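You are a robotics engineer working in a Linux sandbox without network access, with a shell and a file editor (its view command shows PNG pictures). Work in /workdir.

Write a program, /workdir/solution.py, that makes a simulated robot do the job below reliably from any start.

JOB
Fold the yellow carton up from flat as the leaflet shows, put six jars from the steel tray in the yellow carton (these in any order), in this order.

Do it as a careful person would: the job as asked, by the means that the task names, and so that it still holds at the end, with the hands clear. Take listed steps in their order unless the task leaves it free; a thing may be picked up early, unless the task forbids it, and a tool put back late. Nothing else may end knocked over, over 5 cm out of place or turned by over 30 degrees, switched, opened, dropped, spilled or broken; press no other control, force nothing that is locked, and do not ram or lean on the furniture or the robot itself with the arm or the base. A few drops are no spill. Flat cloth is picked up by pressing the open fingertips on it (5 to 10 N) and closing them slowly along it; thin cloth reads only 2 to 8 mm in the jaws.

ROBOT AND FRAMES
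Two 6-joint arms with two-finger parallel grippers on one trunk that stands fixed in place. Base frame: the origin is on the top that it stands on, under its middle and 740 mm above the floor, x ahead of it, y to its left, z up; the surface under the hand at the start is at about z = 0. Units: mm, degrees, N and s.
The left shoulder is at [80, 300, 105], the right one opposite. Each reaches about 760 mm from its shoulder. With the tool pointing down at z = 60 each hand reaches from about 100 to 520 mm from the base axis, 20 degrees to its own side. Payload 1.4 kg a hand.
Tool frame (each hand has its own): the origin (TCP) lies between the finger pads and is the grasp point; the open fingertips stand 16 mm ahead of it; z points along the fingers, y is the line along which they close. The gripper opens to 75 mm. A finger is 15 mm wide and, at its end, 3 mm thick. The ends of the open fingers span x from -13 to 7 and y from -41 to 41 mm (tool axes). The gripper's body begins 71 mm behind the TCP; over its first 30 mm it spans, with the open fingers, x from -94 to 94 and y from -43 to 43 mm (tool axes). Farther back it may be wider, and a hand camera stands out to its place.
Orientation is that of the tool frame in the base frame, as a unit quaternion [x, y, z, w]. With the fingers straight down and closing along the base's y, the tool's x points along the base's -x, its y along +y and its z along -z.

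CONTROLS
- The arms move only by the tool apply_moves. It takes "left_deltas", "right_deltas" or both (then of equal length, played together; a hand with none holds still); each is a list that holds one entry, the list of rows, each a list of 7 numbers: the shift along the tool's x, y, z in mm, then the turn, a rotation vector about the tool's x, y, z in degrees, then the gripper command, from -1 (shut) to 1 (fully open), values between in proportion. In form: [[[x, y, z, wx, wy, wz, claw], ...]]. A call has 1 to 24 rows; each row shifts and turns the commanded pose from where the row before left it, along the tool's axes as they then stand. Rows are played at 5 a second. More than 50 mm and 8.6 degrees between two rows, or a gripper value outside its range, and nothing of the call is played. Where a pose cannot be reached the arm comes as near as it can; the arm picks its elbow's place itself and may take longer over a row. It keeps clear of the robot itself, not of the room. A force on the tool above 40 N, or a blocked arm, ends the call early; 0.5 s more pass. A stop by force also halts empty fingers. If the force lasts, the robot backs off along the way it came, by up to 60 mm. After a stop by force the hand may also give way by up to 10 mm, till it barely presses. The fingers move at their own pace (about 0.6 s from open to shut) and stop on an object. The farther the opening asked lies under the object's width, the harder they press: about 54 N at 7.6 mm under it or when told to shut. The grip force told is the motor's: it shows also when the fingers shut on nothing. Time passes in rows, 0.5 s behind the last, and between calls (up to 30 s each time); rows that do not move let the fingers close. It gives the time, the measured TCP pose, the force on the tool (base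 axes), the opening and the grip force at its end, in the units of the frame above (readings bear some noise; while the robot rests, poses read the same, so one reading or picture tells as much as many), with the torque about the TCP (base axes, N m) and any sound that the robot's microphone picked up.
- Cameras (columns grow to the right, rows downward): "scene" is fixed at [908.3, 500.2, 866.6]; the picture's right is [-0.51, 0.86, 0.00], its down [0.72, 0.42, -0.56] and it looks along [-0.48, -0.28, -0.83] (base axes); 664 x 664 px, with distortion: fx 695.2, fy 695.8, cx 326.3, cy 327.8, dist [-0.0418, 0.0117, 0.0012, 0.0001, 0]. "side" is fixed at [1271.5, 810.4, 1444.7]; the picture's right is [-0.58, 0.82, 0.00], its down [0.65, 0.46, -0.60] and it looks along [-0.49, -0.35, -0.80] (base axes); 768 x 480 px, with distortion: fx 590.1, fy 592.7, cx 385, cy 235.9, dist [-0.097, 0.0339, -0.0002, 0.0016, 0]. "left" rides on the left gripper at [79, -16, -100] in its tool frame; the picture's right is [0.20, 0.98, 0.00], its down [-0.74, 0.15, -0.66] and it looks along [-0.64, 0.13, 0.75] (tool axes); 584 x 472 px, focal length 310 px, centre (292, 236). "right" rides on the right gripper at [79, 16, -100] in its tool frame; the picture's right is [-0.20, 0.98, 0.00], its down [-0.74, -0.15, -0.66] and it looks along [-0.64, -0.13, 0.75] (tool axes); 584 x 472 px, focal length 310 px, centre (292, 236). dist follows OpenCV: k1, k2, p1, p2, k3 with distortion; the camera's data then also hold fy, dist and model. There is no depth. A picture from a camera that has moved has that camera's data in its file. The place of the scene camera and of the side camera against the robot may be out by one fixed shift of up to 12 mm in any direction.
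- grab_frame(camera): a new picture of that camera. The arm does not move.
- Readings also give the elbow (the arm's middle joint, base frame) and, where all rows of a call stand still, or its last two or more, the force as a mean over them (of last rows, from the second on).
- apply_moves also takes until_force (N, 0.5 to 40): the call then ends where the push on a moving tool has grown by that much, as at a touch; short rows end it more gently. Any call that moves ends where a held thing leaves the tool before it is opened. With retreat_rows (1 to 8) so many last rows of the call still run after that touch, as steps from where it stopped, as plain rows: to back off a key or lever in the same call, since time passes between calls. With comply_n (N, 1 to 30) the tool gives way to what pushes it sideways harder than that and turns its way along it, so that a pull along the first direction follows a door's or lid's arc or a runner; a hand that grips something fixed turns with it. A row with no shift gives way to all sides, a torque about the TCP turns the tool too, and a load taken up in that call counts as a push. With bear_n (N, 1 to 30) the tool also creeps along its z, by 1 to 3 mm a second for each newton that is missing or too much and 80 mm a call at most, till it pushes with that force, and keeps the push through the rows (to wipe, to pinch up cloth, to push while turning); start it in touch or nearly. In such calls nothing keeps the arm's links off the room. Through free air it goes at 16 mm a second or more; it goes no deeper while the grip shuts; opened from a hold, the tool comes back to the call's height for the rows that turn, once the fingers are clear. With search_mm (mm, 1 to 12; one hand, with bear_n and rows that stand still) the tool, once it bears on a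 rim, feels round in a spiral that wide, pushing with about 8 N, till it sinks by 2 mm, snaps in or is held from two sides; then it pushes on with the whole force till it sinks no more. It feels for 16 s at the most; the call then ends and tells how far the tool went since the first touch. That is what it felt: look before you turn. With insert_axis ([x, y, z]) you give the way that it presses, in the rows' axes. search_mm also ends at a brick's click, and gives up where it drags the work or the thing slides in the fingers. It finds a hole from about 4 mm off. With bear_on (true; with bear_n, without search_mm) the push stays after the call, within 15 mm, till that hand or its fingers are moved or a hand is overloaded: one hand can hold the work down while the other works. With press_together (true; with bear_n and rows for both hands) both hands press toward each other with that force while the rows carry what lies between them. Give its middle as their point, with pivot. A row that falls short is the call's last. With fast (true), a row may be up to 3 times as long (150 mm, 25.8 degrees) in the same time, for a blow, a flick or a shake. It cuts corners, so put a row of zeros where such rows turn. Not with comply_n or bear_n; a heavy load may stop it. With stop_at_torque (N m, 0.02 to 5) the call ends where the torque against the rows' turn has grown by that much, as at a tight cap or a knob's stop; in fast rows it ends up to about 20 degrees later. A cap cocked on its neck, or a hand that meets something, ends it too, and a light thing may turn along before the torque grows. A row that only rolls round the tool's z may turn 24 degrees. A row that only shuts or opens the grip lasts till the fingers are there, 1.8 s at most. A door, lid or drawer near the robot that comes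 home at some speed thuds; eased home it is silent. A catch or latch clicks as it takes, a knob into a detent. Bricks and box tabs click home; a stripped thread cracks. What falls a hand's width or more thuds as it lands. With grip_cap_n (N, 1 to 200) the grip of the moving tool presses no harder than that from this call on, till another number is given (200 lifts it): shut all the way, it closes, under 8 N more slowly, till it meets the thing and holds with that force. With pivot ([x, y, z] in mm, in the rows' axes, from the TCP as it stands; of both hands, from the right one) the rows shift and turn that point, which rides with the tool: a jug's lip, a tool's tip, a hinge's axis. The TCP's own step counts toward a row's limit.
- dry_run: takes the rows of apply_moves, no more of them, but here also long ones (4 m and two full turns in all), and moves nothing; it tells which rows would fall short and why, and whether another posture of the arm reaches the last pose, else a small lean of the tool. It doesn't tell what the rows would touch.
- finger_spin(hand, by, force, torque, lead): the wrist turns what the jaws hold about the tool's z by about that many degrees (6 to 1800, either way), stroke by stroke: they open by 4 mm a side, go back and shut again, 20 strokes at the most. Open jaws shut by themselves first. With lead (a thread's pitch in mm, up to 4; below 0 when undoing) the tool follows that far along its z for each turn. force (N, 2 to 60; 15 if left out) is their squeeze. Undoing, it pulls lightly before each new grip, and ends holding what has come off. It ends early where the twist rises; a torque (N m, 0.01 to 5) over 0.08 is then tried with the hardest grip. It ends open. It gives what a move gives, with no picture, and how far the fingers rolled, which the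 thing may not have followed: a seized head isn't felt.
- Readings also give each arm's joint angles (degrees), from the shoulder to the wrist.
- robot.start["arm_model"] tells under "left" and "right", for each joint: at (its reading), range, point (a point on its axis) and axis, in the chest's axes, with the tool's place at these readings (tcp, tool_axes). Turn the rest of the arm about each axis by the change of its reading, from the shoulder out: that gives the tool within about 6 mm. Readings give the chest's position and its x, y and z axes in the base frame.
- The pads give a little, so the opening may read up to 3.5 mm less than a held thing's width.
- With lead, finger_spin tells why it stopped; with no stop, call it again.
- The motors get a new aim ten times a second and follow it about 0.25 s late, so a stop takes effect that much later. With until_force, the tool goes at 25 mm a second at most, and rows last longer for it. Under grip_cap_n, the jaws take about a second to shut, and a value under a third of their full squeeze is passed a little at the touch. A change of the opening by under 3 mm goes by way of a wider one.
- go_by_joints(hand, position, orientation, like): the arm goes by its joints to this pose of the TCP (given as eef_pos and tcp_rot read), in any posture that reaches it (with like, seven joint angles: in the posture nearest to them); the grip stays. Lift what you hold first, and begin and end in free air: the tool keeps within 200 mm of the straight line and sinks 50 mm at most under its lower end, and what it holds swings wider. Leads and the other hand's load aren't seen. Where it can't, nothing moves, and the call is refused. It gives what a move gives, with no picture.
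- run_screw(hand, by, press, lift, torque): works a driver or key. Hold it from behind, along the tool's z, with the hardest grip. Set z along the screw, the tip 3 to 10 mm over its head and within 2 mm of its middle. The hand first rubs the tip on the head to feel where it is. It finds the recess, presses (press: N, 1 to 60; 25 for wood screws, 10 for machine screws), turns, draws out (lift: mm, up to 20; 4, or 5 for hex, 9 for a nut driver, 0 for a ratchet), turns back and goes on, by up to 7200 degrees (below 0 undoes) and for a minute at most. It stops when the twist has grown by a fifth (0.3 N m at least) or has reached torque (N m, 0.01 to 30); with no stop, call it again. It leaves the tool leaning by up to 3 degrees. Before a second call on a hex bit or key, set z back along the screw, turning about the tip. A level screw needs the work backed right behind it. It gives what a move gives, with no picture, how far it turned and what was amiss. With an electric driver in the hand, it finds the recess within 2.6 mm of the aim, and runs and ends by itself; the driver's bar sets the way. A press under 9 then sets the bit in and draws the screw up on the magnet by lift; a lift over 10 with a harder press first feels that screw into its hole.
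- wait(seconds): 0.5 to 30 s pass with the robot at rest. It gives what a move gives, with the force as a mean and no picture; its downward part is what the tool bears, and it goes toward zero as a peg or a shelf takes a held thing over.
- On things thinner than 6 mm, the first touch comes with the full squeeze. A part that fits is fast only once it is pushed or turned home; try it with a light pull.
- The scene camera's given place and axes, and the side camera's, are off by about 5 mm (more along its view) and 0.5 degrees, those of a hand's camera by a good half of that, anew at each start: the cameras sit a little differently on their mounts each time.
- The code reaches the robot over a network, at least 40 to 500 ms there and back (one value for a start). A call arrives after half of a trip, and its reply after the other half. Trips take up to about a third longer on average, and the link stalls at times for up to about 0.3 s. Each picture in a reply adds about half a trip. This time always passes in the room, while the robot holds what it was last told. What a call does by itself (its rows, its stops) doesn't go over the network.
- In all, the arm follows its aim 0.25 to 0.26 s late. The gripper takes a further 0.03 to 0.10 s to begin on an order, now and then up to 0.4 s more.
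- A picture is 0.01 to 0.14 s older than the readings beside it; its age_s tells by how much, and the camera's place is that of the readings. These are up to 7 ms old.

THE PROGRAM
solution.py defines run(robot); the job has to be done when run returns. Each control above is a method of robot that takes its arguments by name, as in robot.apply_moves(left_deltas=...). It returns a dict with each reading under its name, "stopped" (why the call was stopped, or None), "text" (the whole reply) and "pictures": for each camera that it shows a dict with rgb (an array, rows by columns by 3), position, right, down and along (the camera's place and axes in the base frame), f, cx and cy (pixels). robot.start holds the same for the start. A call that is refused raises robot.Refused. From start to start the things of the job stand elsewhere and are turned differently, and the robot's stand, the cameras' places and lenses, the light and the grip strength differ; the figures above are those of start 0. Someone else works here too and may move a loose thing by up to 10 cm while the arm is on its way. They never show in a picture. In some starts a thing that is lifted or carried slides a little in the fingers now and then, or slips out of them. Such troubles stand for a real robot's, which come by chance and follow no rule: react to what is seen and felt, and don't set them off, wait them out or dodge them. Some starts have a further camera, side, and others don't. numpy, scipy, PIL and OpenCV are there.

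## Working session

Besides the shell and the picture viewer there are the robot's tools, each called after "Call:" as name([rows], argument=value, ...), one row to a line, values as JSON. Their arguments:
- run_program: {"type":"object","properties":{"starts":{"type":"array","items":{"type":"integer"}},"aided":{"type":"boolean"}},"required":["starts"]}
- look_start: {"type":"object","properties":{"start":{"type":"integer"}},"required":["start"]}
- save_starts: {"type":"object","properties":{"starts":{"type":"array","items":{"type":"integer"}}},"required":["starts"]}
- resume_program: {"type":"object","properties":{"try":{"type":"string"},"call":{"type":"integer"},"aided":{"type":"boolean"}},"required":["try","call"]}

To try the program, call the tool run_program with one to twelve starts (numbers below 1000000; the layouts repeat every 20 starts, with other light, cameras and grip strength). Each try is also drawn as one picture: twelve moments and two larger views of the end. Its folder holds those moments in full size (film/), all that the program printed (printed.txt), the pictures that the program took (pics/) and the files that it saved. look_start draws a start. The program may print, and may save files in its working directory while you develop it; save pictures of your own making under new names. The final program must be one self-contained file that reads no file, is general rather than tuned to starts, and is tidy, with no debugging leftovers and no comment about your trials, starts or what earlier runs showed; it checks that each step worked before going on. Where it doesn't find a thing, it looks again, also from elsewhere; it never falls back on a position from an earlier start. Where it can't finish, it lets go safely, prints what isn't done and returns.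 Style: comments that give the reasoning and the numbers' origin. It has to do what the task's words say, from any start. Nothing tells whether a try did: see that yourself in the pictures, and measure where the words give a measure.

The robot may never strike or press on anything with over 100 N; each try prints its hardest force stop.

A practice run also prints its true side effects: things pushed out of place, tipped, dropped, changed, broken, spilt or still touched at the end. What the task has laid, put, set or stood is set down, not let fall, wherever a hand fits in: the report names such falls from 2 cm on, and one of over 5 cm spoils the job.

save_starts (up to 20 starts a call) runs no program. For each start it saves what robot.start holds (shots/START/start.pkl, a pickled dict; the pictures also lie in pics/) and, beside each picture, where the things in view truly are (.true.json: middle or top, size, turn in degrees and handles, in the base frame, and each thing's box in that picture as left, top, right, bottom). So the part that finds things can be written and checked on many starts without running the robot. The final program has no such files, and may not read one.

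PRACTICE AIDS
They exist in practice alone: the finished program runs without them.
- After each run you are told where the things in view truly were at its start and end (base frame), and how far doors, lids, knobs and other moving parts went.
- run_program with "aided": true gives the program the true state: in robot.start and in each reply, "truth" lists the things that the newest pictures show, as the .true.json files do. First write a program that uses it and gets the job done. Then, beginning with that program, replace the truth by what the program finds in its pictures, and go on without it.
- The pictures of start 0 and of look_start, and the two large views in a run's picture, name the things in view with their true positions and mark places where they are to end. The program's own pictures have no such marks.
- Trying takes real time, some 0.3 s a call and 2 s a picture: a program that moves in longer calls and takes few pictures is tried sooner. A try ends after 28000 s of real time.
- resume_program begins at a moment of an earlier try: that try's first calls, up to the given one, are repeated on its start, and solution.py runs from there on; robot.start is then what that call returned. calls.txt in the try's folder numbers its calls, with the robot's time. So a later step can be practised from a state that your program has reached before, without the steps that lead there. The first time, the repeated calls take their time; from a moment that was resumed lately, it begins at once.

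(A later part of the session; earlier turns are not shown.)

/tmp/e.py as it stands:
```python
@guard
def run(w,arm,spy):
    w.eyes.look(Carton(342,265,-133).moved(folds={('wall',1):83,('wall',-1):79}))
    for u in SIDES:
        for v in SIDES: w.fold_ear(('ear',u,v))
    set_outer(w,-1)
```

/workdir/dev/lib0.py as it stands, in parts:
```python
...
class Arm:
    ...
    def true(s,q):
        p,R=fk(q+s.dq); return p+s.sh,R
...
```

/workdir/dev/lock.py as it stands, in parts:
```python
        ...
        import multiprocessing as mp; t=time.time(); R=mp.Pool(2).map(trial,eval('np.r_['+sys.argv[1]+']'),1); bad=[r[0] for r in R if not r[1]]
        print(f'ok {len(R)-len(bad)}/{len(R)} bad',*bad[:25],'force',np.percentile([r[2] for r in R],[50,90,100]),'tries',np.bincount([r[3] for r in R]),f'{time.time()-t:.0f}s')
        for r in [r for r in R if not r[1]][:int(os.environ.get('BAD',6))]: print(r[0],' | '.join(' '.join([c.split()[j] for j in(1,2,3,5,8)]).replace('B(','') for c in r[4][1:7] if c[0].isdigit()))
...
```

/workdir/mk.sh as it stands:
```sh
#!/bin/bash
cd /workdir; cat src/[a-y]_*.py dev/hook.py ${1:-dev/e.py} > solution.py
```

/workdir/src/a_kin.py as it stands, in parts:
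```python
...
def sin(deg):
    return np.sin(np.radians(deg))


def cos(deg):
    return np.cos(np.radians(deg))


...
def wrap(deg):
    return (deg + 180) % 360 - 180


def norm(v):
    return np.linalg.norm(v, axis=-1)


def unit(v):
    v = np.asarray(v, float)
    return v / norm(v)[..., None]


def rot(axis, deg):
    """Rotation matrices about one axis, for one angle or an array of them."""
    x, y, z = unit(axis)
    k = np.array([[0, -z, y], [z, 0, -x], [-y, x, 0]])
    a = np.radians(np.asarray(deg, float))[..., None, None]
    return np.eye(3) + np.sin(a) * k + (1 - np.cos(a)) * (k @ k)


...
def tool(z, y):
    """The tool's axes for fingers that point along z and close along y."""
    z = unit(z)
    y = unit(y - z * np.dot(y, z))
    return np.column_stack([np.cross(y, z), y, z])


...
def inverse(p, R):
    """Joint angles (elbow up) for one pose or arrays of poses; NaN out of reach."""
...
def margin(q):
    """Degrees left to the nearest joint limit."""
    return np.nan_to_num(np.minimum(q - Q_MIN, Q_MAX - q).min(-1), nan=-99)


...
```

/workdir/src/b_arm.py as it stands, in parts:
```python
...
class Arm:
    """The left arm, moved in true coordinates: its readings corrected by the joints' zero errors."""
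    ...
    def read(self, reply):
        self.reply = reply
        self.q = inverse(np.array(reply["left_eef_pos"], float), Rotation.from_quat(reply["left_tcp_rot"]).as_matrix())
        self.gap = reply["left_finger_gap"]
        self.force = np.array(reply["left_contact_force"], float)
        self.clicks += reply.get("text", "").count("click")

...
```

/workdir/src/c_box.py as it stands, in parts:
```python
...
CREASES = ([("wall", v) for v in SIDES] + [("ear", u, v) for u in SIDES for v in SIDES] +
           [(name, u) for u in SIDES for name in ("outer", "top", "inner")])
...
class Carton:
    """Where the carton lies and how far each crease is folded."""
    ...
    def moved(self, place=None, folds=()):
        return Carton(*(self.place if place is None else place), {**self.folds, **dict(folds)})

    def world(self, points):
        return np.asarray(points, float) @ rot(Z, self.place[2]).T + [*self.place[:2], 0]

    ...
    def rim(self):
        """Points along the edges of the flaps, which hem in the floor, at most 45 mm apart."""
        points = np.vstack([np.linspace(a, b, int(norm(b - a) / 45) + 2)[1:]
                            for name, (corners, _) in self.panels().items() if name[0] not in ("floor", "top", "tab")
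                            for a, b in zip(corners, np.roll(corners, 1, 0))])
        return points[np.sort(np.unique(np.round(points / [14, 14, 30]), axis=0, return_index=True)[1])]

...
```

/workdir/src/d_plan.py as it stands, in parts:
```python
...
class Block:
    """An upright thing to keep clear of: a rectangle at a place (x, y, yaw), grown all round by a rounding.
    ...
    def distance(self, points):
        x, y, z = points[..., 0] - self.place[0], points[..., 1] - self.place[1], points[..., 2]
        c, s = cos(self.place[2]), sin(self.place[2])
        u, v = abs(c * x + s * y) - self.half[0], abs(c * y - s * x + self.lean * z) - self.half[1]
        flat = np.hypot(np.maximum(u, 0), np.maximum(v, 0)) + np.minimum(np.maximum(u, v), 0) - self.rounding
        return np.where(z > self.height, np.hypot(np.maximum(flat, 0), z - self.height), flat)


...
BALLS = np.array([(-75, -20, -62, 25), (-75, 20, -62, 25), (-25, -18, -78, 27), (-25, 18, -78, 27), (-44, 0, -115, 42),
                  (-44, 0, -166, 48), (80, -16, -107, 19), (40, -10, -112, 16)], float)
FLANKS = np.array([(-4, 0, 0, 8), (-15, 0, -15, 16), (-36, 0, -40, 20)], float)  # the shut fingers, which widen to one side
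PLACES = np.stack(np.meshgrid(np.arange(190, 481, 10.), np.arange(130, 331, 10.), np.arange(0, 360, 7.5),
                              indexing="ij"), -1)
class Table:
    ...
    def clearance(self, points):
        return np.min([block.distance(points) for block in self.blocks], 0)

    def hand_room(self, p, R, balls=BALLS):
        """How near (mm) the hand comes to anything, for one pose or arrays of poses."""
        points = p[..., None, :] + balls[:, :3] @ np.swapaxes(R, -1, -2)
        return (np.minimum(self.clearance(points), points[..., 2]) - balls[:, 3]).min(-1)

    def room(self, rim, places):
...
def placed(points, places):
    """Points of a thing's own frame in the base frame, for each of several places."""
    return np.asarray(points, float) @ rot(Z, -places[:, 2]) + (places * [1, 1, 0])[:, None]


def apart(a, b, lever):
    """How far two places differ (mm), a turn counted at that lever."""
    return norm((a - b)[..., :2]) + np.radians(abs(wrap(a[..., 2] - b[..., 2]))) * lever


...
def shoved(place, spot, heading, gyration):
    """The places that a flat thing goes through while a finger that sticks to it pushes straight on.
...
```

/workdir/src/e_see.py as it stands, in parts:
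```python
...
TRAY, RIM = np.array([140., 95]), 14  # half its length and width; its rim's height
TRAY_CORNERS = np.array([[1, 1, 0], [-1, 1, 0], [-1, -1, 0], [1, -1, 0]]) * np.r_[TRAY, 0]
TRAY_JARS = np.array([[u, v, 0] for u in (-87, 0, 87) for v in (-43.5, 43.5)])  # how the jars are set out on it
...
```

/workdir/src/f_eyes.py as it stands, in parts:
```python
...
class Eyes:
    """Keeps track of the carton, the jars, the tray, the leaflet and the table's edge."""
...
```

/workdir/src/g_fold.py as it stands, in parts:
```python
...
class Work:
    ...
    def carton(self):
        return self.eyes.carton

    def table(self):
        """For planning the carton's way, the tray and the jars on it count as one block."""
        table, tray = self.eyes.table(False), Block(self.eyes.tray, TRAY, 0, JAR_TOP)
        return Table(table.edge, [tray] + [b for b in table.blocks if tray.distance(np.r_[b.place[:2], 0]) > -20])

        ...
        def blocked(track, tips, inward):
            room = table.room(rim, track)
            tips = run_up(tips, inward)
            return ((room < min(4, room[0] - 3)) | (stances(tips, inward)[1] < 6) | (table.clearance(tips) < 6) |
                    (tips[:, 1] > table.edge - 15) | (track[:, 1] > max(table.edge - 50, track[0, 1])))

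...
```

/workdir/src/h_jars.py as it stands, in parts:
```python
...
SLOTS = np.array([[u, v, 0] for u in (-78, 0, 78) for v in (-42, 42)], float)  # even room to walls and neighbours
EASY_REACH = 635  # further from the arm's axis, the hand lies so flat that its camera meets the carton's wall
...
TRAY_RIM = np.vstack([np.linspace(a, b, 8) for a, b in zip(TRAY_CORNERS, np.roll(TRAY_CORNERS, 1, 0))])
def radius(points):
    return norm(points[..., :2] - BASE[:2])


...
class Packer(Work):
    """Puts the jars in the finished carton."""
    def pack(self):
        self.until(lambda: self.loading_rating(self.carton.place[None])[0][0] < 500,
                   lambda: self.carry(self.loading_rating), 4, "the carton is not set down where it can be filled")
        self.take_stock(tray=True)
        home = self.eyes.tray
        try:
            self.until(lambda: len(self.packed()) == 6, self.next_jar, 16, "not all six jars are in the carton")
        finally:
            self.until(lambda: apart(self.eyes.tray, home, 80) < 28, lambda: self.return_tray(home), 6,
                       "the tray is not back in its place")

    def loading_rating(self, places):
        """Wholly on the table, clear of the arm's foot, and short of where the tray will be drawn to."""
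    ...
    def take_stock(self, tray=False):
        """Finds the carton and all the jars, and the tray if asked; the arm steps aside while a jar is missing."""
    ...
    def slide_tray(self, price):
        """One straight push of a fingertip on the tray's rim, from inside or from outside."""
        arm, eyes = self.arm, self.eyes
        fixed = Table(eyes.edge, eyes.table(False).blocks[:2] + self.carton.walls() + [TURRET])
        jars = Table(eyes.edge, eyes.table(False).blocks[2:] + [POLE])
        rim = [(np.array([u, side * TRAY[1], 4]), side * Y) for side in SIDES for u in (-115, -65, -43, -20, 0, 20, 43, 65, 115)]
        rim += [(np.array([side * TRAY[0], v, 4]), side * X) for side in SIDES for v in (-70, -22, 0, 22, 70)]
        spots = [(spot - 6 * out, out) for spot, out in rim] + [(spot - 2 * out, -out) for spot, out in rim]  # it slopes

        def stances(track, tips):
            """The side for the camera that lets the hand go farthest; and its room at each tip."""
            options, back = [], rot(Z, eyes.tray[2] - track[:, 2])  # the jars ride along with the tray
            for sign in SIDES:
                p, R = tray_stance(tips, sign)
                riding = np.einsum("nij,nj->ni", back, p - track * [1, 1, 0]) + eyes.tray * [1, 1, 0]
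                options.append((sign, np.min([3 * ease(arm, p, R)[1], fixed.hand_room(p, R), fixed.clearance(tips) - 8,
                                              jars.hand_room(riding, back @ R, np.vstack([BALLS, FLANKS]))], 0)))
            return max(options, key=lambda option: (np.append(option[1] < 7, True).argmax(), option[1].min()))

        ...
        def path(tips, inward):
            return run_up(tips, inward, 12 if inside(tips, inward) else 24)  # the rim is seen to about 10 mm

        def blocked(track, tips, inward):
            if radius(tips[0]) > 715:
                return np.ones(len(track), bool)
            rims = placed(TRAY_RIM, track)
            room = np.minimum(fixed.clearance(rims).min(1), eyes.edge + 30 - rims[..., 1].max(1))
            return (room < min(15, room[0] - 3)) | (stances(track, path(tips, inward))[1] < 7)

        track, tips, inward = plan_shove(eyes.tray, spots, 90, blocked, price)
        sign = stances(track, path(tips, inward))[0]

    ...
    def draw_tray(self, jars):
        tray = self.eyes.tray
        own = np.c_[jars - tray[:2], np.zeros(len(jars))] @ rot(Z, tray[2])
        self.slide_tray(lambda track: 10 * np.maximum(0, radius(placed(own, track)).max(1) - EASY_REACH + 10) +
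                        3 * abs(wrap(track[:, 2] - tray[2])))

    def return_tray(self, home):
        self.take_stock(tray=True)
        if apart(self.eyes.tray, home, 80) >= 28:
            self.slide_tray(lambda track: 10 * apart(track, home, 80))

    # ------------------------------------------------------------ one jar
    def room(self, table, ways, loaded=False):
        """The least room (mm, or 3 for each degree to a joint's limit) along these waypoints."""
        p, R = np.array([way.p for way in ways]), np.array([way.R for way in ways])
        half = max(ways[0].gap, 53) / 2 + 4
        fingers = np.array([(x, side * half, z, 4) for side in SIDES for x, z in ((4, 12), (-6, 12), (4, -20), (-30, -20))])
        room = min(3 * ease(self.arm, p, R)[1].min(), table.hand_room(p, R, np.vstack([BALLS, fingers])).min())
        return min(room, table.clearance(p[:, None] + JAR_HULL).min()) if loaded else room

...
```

```bash
cd /workdir && grep -n -A12 FOLDED /tmp/mock/6/log.txt | cut -c1-170; grep SURVEY /tmp/mock/6/log.txt | grep -o "edge.*"; grep -A8 FOLDED runs/029_start6/log.txt | cut -c1-250 | head -8
```

```text
175:FOLDED
176-  155 see [350,236,268]  sh1.00 j6 moved[0,0,0] 0.4s 
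177-  tray [780,208,81] packed 0
178->> draw_tray  @155 cpu540
179-  TROUBLE draw_tray there is no room to push
180-156 301s withdraw [339,337,138] e[0,0,0] f[-1,1,0] g75.0 
181-  157 see [350,236,268]  sh0.99 j6 moved[0,0,0] 0.4s 
182->> draw_tray  @157 cpu542
183-  TROUBLE draw_tray there is no room to push
184-158 303s withdraw [339,337,138] e[0,0,0] f[-1,1,0] g75.0 
185-  159 see [350,236,268]  sh0.99 j6 moved[0,0,0] 0.4s 
186->> draw_tray  @159 cpu544
187-  TROUBLE draw_tray there is no room to push
edge 378 leaf [ 493.5 -107.    -6.3] tray [780.  208.4  81. ] 6 6.0s
FOLDED
  167 see [349,202,270]  sh0.94 j6 moved[0,0,0] 0.3s err[2,0,-1] e--:-17 jars [835,283][1,-3] [752,296][3,-2] [739,209][2,-2] [822,196][1,-3] [810,110][0,-2] [725,123][1,-1]
  tray [781,203,81] packed 0
>> draw_tray  @167 cpu58
  shove [693,217,4] [543,241,4]
168 432s shove [694,219,59] e[2,3,5] f[-1,0,3] g0.1 | [347,203,-89] w+86 e++90 e-+90 t-81 i-98
170 438s shove [558,240,21] e[50,-5,32] f[6,-1,5] g0.1 | [347,203,-89] w+86 e++90 e-+90 o-90 t-81 i-98
171 440s shove [546,242,22] e[52,-5,29] f[8,-2,5] g0.1 | [347,203,-89] w+86 e++90 e-+90 o-90 t-81 i-98
```

```bash
cd /workdir && cat > dev/t14.py <<'E'
# tray plans for given scenes
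import os,glob,sys; os.environ['OPENBLAS_NUM_THREADS']='1'
import pickle
for f in sorted(glob.glob('/workdir/src/[a-y]_*.py')): exec(compile(open(f).read(),f,'exec'))
np.set_printoptions(precision=0,suppress=True,linewidth=200)
class R: start=pickle.load(open('/workdir/shots/6/start.pkl','rb'))
def packer(tray,carton,leaflet):
    arm=Arm(R()); e=Eyes(arm); e.tray=np.array(tray,float); e.jars=placed(TRAY_JARS,e.tray[None])[0,:,:2]; e.edge=376; e.leaflet=np.array(leaflet,float)
    e.carton=Carton(*carton,{k:{'top':80,'inner':100,'wall':86}.get(k[0],90) for k in CREASES}); return Packer(arm,e)
if __name__=='__main__':
    P=packer([780,208,81],[350,236,268],[493,-107,-6]); ps=plan_shove
    def plan_shove(place,spots,gy,blocked,price):
        for spot,inw in spots:
            st,inw=placed([spot],place[None])[0,0],rot(Z,place[2])@inw
            if radius(st)<715 and inw[0]<-.5:
                tr=shoved(place,spot,inw,gy); tips=st+np.arange(len(tr))[:,None]*8*inw; cl=dict(zip(blocked.__code__.co_freevars,[c.cell_contents for c in blocked.__closure__]))
                print(spot,blocked(tr,tips,inw)[:6]*1,cl['stances'](tr,cl['path'](tips,inw))[1][:8])
        return ps(place,spots,gy,blocked,price)
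    P.draw_tray(P.eyes.jars)
E
python3 dev/t14.py 2>&1 | tail -14 | cut -c1-150; cut -c1-200 /tmp/m1.txt /tmp/m2.txt | awk '$1%10>8'
```

```text
    ~~~~~~~~~~~^^^^^^^^^^^^^
  File "/workdir/src/h_jars.py", line 140, in draw_tray
    self.slide_tray(lambda track: 10 * np.maximum(0, radius(placed(own, track)).max(1) - EASY_REACH + 10) +
    ~~~~~~~~~~~~~~~^^^^^^^^^^^^^^^^^^^^^^^^^^^^^^^^^^^^^^^^^^^^^^^^^^^^^^^^^^^^^^^^^^^^^^^^^^^^^^^^^^^^^^^^
                    3 * abs(wrap(track[:, 2] - tray[2])))
                    ^^^^^^^^^^^^^^^^^^^^^^^^^^^^^^^^^^^^^
  File "/workdir/src/h_jars.py", line 121, in slide_tray
    track, tips, inward = plan_shove(eyes.tray, spots, 90, blocked, price)
                          ~~~~~~~~~~^^^^^^^^^^^^^^^^^^^^^^^^^^^^^^^^^^^^^^
  File "/workdir/dev/t14.py", line 18, in plan_shove
    return ps(place,spots,gy,blocked,price)
  File "/workdir/src/d_plan.py", line 174, in plan_shove
    raise Trouble("there is no room to push")
Trouble: there is no room to push
9 428s cpu67 wPwCeeCeelClCkCkCCT 20 25 30 35 40 50R ok
19 444s cpu132 wPwCeeCeelClCkCkCTTTTTTTTTTTT!T!T!T!T!R!R!R!R!R!R! FAIL [('pack', 1665), ('until', 1296)] Trouble('the tray is not back in its place (there is no room to push)')
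```

```bash
cd /workdir && python3 dev/t14.py 2>/dev/null | cut -c1-150; grep -A70 FOLDED /tmp/mock/19/log.txt | grep "tray \[\|shove \[\|see" | head -12 | cut -c1-100;  grep SURVEY /tmp/mock/19/log.txt | grep -o "edge.*"; python3 - <<'E'
import json,numpy as np,cv2
for st in range(20):
    T=sum([json.load(open(f'/workdir/shots/{st}/pics/000_{c}.true.json'))['things'] for c in ('scene','side')],[])
    J=np.unique([t['centre'][:2] for t in T if t['name']=='jar'],axis=0); l=[t for t in T if t['name']=='leaflet'][0]
    c,size,a=cv2.minAreaRect(J.astype('f4')); print(st,np.round([*c,(a+90*(size[0]<size[1]))%180]).astype(int).tolist(),'r',np.round(np.hypot(J[:,0]-60,J[:,1]-300).max()),'leaf',np.round(l['centre'][:2]).tolist(),round(l['yaw']-180)%360,end=' | ' if st%2==0 else '\n')
E
```

```text
[-115.   89.    4.] [1 0 0 0 0 0] [6. 7. 7. 8. 8. 8. 9. 9.]
[-65.  89.   4.] [1 0 0 0 0 0] [6. 7. 8. 8. 8. 9. 9. 9.]
[-43.  89.   4.] [1 0 0 0 0 0] [6. 7. 8. 8. 8. 9. 9. 9.]
[-20.  89.   4.] [1 0 0 0 0 0] [6. 7. 8. 8. 8. 9. 9. 9.]
[ 0. 89.  4.] [1 0 0 0 0 0] [6. 7. 8. 8. 8. 9. 9. 9.]
[20. 89.  4.] [1 0 0 0 0 0] [6. 7. 8. 8. 8. 9. 9. 9.]
[43. 89.  4.] [1 0 0 0 0 0] [6. 7. 8. 8. 8. 9. 9. 9.]
[65. 89.  4.] [1 0 0 0 0 0] [6. 7. 7. 8. 8. 8. 9. 9.]
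[115.  89.   4.] [1 1 0 0 0 0] [6. 7. 7. 7. 8. 8. 8. 9.]
  156 see [360,232,-92]  sh0.98 j6 moved[0,0,0] 0.6s 
  tray [742,103,79] packed 0
  shove [676,233,4] [598,248,4]
157 315s shove [677,232,55] e[0,0,0] f[1,0,-1] g8 
159 319s shove [557,255,-22] e[0,0,0] f[1,0,-1] g8 
160 320s shove [563,254,23] e[0,0,0] f[1,0,-1] g8 
  161 see [361,232,-92]  sh0.99 j6 moved[0,0,0] 0.4s 
  tray [700,142,93] packed 0
  shove [605,252,4] [557,249,4]
162 326s shove [556,248,107] e[0,0,0] f[1,0,-1] g8 
163 330s shove [609,253,58] e[0,0,0] f[1,0,-1] g8 
165 333s shove [520,249,-13] e[0,0,0] f[1,0,-1] g8 
edge 378 leaf [378. -82.   0.] tray [741.6 103.4  81. ] 6 6.2s
0 [730, 204, 97] r 745.0 leaf [344.0, -99.0] 2 | 1 [695, 93, 1] r 765.0 leaf [380.0, -115.0] 0
2 [667, 135, 90] r 698.0 leaf [311.0, -99.0] 353 | 3 [715, 188, 95] r 732.0 leaf [394.0, -113.0] 353
4 [659, 183, 95] r 680.0 leaf [351.0, -98.0] 357 | 5 [667, 219, 81] r 664.0 leaf [343.0, -88.0] 358
6 [780, 206, 82] r 775.0 leaf [499.0, -109.0] 353 | 7 [731, 142, 85] r 749.0 leaf [333.0, -115.0] 356
8 [733, 199, 77] r 734.0 leaf [362.0, -116.0] 2 | 9 [723, 51, 94] r 786.0 leaf [323.0, -94.0] 7
10 [718, 168, 76] r 723.0 leaf [329.0, -86.0] 2 | 11 [699, 120, 177] r 759.0 leaf [360.0, -102.0] 0
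12 [669, 164, 89] r 688.0 leaf [315.0, -97.0] 6 | 13 [737, 205, 95] r 750.0 leaf [389.0, -91.0] 1
14 [715, 170, 100] r 743.0 leaf [330.0, -89.0] 4 | 15 [667, 135, 90] r 698.0 leaf [380.0, -115.0] 0
16 [664, 190, 85] r 670.0 leaf [353.0, -113.0] 356 | 17 [724, 210, 91] r 731.0 leaf [437.0, -106.0] 16
18 [623, 93, 85] r 669.0 leaf [270.0, -118.0] 359 | 19 [743, 103, 80] r 767.0 leaf [382.0, -86.0] 0
```

```bash
cd /workdir && cat > dev/t15.py <<'E'
# tray planning alone, all layouts: t15.py LAYOUTS NOISE
exec(open('/workdir/dev/t14.py').read().split("if __name__")[0])
if os.environ.get('X'): exec(open(os.environ['X']).read())
import json,time
def one(job):
    st,seed=job; rng=np.random.default_rng(st+100*seed); N=float(sys.argv[2])
    T=sum([json.load(open(f'/workdir/shots/{st}/pics/000_{c}.true.json'))['things'] for c in ('scene','side')],[])
    J=np.unique([t['centre'][:2] for t in T if t['name']=='jar'],axis=0); l=[t for t in T if t['name']=='leaflet'][0]
    c,size,a=cv2.minAreaRect(J.astype('f4')); home=np.r_[c,(a+90*(size[0]<size[1]))%180]+N*rng.normal(size=3)*[1,1,.3]
    P=packer(home,[350,230,-90],[*l['centre'][:2],wrap(l['yaw']-180)]); e=P.eyes
    pl=PLACES.reshape(-1,3); pl=pl[abs(wrap(pl[:,2]+90))<30]; cost=P.loading_rating(pl)[0]
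    here=np.array([355,220,-90.])+rng.normal(size=3)*[12,12,2]
    if P.loading_rating(here[None])[0][0]>500: here=pl[(cost+apart(pl,here,85)+np.maximum(0,30-P.table().room(P.carton.rim(),pl))**2*.3).argmin()]
    e.carton=e.carton.moved(here); o=[]; st0={}
    ps=globals()['plan_shove']
    def p2(*a): r=ps(*a); st0['t']=r[0]; st0['tips']=r[1]; return r
    def shove(*a):
        on=Block(e.tray,TRAY).distance(np.c_[e.jars,np.zeros(len(e.jars))])<0; new=st0['t'][-1]+N*rng.normal(size=3)*[1,1,.6]
        e.jars[on]=placed(np.c_[e.jars[on]-e.tray[:2],np.zeros(on.sum())]@rot(Z,e.tray[2]),new[None])[0,:,:2]; st0['new']=new
    def stock(tray=False):
        if 'new' in st0: e.tray=st0.pop('new'); o.append(str(np.round(e.tray).astype(int).tolist()).replace(' ',''))
    P.shove,P.take_stock=shove,stock; globals()['plan_shove']=p2; ok=1
    try:
        for k in range(6):
            if radius(e.jars).max()<=EASY_REACH+15: break
            P.draw_tray(e.jars)
        else: ok=0
        o.append('|'); e.jars=e.carton.world(SLOTS)[:,:2]
        for k in range(6):
            if apart(e.tray,home,80)<28: break
            P.return_tray(home)
        else: ok=0
    except Trouble as t: ok=0; o.append('!')
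    globals()['plan_shove']=ps
    return st,seed,ok,len(o)-1,np.round(here).tolist(),np.round(home).tolist(),' '.join(o)
import multiprocessing as mp; t=time.time()
R_=mp.Pool(2).map(one,[(s,k) for s in eval('np.r_['+sys.argv[1]+']') for k in range(int(os.environ.get('SEEDS',1)))],1)
print('ok',sum(r[2] for r in R_),'/',len(R_),'shoves',np.bincount([r[3] for r in R_]),f'{time.time()-t:.0f}s')
for r in R_:
    if not r[2] or r[3]>int(os.environ.get('MANY',3)): print(*r)
E
python3 dev/t15.py 0:20 4; cat > /tmp/a.py <<'E'
exec(open('/workdir/dev/t14.py').read().split("if __name__")[0])
for r in (400,450,500,550,600,650,680,700,720):
    tip=np.array([60+r,300,4.]); o=[]
    for t in range(0,70,5):
        z,y=X*sin(t)-Z*cos(t),X*cos(t)+Z*sin(t); R_=tool(z,y); o.append(margin(inverse(tip-16*z,R_)))
    print(r,np.array(o))
E
python3 /tmp/a.py
```

```text
ok 18 / 20 shoves [1 0 9 9 0 0 0 0 1] 120s
6 0 0 0 [353.0, 232.0, -87.0] [784.0, 213.0, 79.0] !
19 0 0 8 [348.0, 228.0, -93.0] [742.0, 107.0, 80.0] [682,136,108] [674,155,108] [655,153,117] [629,130,129] [637,137,123] [626,130,127] | [712,140,110] [764,120,82]
400 [28. 35. 35. 35. 35. 35. 35. 35. 35. 31. 26. 22. 18. 15.]
450 [20. 29. 34. 34. 34. 34. 34. 34. 34. 34. 33. 33. 30. 27.]
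500 [ 5. 19. 30. 33. 33. 33. 33. 33. 33. 33. 32. 32. 32. 31.]
550 [-99. -99.   5.  26.  33.  33.  33.  33.  32.  32.  32.  32.  31.  31.]
600 [-99. -99. -99. -99.  -0.  24.  32.  32.  32.  32.  32.  31.  31.  30.]
650 [-99. -99. -99. -99. -99. -99. -99.  19.  32.  31.  31.  31.  31.  30.]
680 [-99. -99. -99. -99. -99. -99. -99. -99.  11.  27.  31.  31.  30.  30.]
700 [-99. -99. -99. -99. -99. -99. -99. -99. -99.  10.  25.  31.  30.  30.]
720 [-99. -99. -99. -99. -99. -99. -99. -99. -99. -99.   7.  22.  30.  30.]
```

```bash
cd /workdir && python3 - <<'E'
def sub(f,a,b,n=1):
    s=open(f).read(); assert s.count(a)==n,(f,a,s.count(a))
    open(f,'w').write(s.replace(a,b))
sub('src/d_plan.py','''    def hand_room(self, p, R, balls=BALLS):
        """How near (mm) the hand comes to anything, for one pose or arrays of poses."""
        points = p[..., None, :] + balls[:, :3] @ np.swapaxes(R, -1, -2)
        return (np.minimum(self.clearance(points), points[..., 2]) - balls[:, 3]).min(-1)
''','''    def hand_room(self, p, R, balls=BALLS, top=0):
        """How near (mm) the hand comes to anything, or to the table's top, for one pose or arrays of poses."""
        points = p[..., None, :] + balls[:, :3] @ np.swapaxes(R, -1, -2)
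        return (np.minimum(self.clearance(points), points[..., 2] - top) - balls[:, 3]).min(-1)
''')
sub('src/h_jars.py','np.vstack([BALLS, FLANKS]))], 0)))','np.vstack([BALLS, FLANKS]), -99)], 0)))')
E
SEEDS=2 python3 dev/t15.py 0:20 5
```

```text
ok 39 / 40 shoves [ 0  0 24 14  0  0  0  0  0  2] 196s
19 0 0 9 [348.0, 228.0, -93.0] [741.0, 108.0, 80.0] [682,136,108] [675,154,109] [656,151,119] [644,139,122] [629,134,125] [625,126,129] | [717,140,111] [768,118,82] [742,102,79]
19 1 1 9 [352.0, 222.0, -90.0] [739.0, 112.0, 79.0] [665,152,111] [662,155,106] [634,150,109] [641,162,107] [599,210,101] | [607,169,78] [681,155,81] [743,132,65] [753,116,83]
```

```bash
cd /workdir && cat > /tmp/a.py <<'E'
exec(open('/workdir/dev/t14.py').read().split("if __name__")[0])
P=packer([742,105,80],[350,228,-92],[380,-84,0]); ps=plan_shove
def plan_shove(place,spots,gy,blocked,price):
    cl=dict(zip(blocked.__code__.co_freevars,[c.cell_contents for c in blocked.__closure__]))
    for spot,inw in spots:
        st,inw=placed([spot],place[None])[0,0],rot(Z,place[2])@inw
        if radius(st)<715 and inw@[-1,1,0]>0:
            o=[]
            for sl in (-45,-30,-15,0,15,30,45):
                h=rot(Z,sl)@inw; tr=shoved(place,spot,h,gy); tips=st+np.arange(len(tr))[:,None]*8*h; k=np.append(blocked(tr,tips,inw),True).argmax()
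                hand=k<len(tr) and cl['stances'](tr,cl['path'](tips,inw))[1][k]<7
                if k>2 or sl==0: o.append(f"{sl}:{k}{'h'*int(hand)}{np.round(tr[max(0,k-1)]).astype(int).tolist()}".replace(' ',''))
            print(spot[:2],*o)
    return ps(place,spots,gy,blocked,price)
P.shove=P.take_stock=lambda *a,**k:0
P.draw_tray(P.eyes.jars)
E
python3 /tmp/a.py
```

```text
[-115.   89.] 0:0h[742,105,80]
[-65.  89.] 0:1[742,105,80]
[-43.  89.] 0:1[742,105,80]
[-20.  89.] 0:2[734,106,79] 45:3[729,100,83]
[ 0. 89.] 0:2[734,106,80] 30:3[728,103,82] 45:4[724,99,85]
[20. 89.] 0:2[734,107,81] 30:4[722,104,85] 45:7[708,96,92]
[43. 89.] 0:3[728,111,82] 15:4[723,110,85] 30:7[707,106,92] 45:10[699,94,100]
[65. 89.] -15:3[730,114,82] 0:4[724,115,84] 15:6[714,114,89] 30:11[691,109,101] 45:15[682,92,111]
[115.  89.] -45:3[734,119,81] -30:4[729,123,82] -15:6[720,130,86] 0:11[696,142,96] 15:15[680,137,106] 30:19[671,120,116] 45:21[682,93,123]
[134.   0.] 0:0h[742,105,80]
[134.  22.] 0:0h[742,105,80]
[134.  70.] -45:4[746,114,74] -30:3[743,114,76] -15:3[741,117,77] 0:3[740,119,78] 15:4[736,128,79] 30:4[734,128,80] 45:21[673,245,90]
[-138.   70.] 0:0h[742,105,80]
```

```bash
cd /workdir && python3 - <<'E'
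def sub(f,a,b,n=1):
    s=open(f).read(); assert s.count(a)==n,(f,a,s.count(a))
    open(f,'w').write(s.replace(a,b))
sub('src/h_jars.py','''for spot, out in rim]  # it slopes
''','''for spot, out in rim]  # it slopes
        spots += [(corner - 7 * np.sign(corner) + 4 * Z, unit(np.sign(corner))) for corner in TRAY_CORNERS]
''')
E
SEEDS=2 python3 dev/t15.py 0:20 6; SEEDS=6 python3 dev/t15.py 19,9,1 6
```

```text
ok 38 / 40 shoves [ 0  0 22 14  1  2  0  0  0  1] 165s
9 0 1 5 [320.0, 220.0, 255.0] [718.0, 53.0, 91.0] [618,217,87] | [678,66,131] [745,93,95] [716,84,97] [713,61,94]
10 1 1 4 [355.0, 204.0, -90.0] [719.0, 168.0, 78.0] [636,179,91] [604,207,92] | [662,159,71] [720,162,77]
18 0 1 5 [320.0, 220.0, 262.0] [620.0, 86.0, 86.0] [587,122,101] | [634,79,104] [625,87,109] [641,111,85] [624,87,85]
19 0 0 9 [348.0, 228.0, -93.0] [741.0, 109.0, 81.0] [682,137,109] [669,149,109] [648,156,122] [637,142,124] [624,132,130] [641,138,123] | [734,142,104] [733,100,101] [752,106,82]
19 1 0 2 [352.0, 222.0, -90.0] [738.0, 114.0, 78.0] [665,154,111] [633,164,116] !
ok 15 / 18 shoves [0 0 2 7 6 1 0 0 1 1] 86s
19 0 0 9 [348.0, 228.0, -93.0] [741.0, 109.0, 81.0] [682,137,109] [669,149,109] [648,156,122] [637,142,124] [624,132,130] [641,138,123] | [734,142,104] [733,100,101] [752,106,82]
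19 1 0 2 [352.0, 222.0, -90.0] [738.0, 114.0, 78.0] [665,154,111] [633,164,116] !
19 2 0 4 [350.0, 220.0, 262.0] [735.0, 99.0, 81.0] [684,127,107] [672,148,105] [651,160,107] [618,154,119] !
19 3 1 4 [340.0, 220.0, 270.0] [751.0, 92.0, 81.0] [697,238,84] [613,166,71] | [726,142,79] [765,100,78]
19 4 1 8 [360.0, 223.0, -88.0] [738.0, 101.0, 82.0] [686,140,93] [676,176,96] [595,228,107] | [614,163,82] [686,155,83] [739,142,70] [751,146,84] [755,107,84]
19 5 1 4 [347.0, 215.0, -91.0] [744.0, 105.0, 80.0] [706,231,76] [621,167,71] | [718,146,76] [746,121,79]
9 0 1 5 [320.0, 220.0, 255.0] [718.0, 53.0, 91.0] [618,217,87] | [678,66,131] [745,93,95] [716,84,97] [713,61,94]
9 4 1 4 [310.0, 210.0, 255.0] [720.0, 47.0, 93.0] [602,228,91] | [739,124,81] [757,64,91] [727,55,99]
9 5 1 4 [310.0, 210.0, 255.0] [723.0, 58.0, 94.0] [610,213,91] | [744,131,90] [755,73,98] [727,64,99]
1 3 1 4 [310.0, 210.0, 255.0] [697.0, 83.0, -2.0] [581,184,-8] | [641,106,5] [673,94,-4] [693,98,-2]
```

```bash
cd /workdir && python3 - <<'E'
def sub(f,a,b,n=1):
    s=open(f).read(); assert s.count(a)==n,(f,a,s.count(a))
    open(f,'w').write(s.replace(a,b))
H='src/h_jars.py'
sub(H,'''        def blocked(track, tips, inward):
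            if radius(tips[0]) > 715:
                return np.ones(len(track), bool)
            rims = placed(TRAY_RIM, track)
            room = np.minimum(fixed.clearance(rims).min(1), eyes.edge + 30 - rims[..., 1].max(1))
            return (room < min(15, room[0] - 3)) | (stances(track, path(tips, inward))[1] < 7)

        track, tips, inward = plan_shove(eyes.tray, spots, 90, blocked, price)
''','''        def room(track):
            rims = placed(TRAY_RIM, track)
            return np.minimum.accumulate(np.minimum(fixed.clearance(rims).min(1), eyes.edge + 30 - rims[..., 1].max(1)))

        def blocked(track, tips, inward):
            if radius(tips[0]) > 715:
                return np.ones(len(track), bool)
            spare = room(track)
            return (spare < min(0, spare[0] - 3)) | (stances(track, path(tips, inward))[1] < 7)

        track, tips, inward = plan_shove(eyes.tray, spots, 90, blocked,
                                         lambda track: price(track) + np.maximum(0, 22 - room(track)) ** 2 / 3)
''')
sub(H,'''        self.slide_tray(lambda track: 10 * np.maximum(0, radius(placed(own, track)).max(1) - EASY_REACH + 10) +
                        3 * abs(wrap(track[:, 2] - tray[2])))
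''','''        self.slide_tray(lambda track: 10 * np.maximum(0, radius(placed(own, track)).max(1) - EASY_REACH + 10) +
                        wrap(track[:, 2] - self.home[2]) ** 2 / 2)
''')
sub(H,'''    def return_tray(self, home):
        self.take_stock(tray=True)
        if apart(self.eyes.tray, home, 80) >= 28:
            self.slide_tray(lambda track: 10 * apart(track, home, 80))
''','''    def astray(self, places):
        """How far the tray is from its own place. Under 1 is about half of what the task allows: 26 mm and 15 degrees."""
        return np.hypot(norm((places - self.home)[..., :2]) / 26, wrap(places[..., 2] - self.home[2]) / 15)

    def return_tray(self):
        self.take_stock(tray=True)
        if self.astray(self.eyes.tray) >= 1:
            self.slide_tray(lambda track: 260 * self.astray(track))
''')
sub(H,"        home = self.eyes.tray\n","        self.home = self.eyes.tray\n")
sub(H,'''lambda: apart(self.eyes.tray, home, 80) < 28, lambda: self.return_tray(home), 6,
                       "the tray is not back in its place")''','''lambda: self.astray(self.eyes.tray) < 1, self.return_tray, 7, "the tray is not back in its place")''')
sub('dev/t15.py',"if apart(e.tray,home,80)<28: break\n            P.return_tray(home)","if P.astray(e.tray)<1: break\n            P.return_tray()")
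sub('dev/t14.py',"return Packer(arm,e)","P=Packer(arm,e); P.home=e.tray; return P")
E
SEEDS=6 python3 dev/t15.py 19,9,1,18 6; SEEDS=2 python3 dev/t15.py 0:20 6
```

```text
ok 24 / 24 shoves [ 0  0  7 17] 73s
ok 40 / 40 shoves [ 0  0 23 17] 109s
```

```bash
cd /workdir && ./mk.sh && NOISE=4 timeout 200 python3 dev/mock.py 19 | cut -c1-200
```

```text
19 435s cpu57 wPwCeeCeelClCkCkCT 25 25 30 40 45 50RR ok
```

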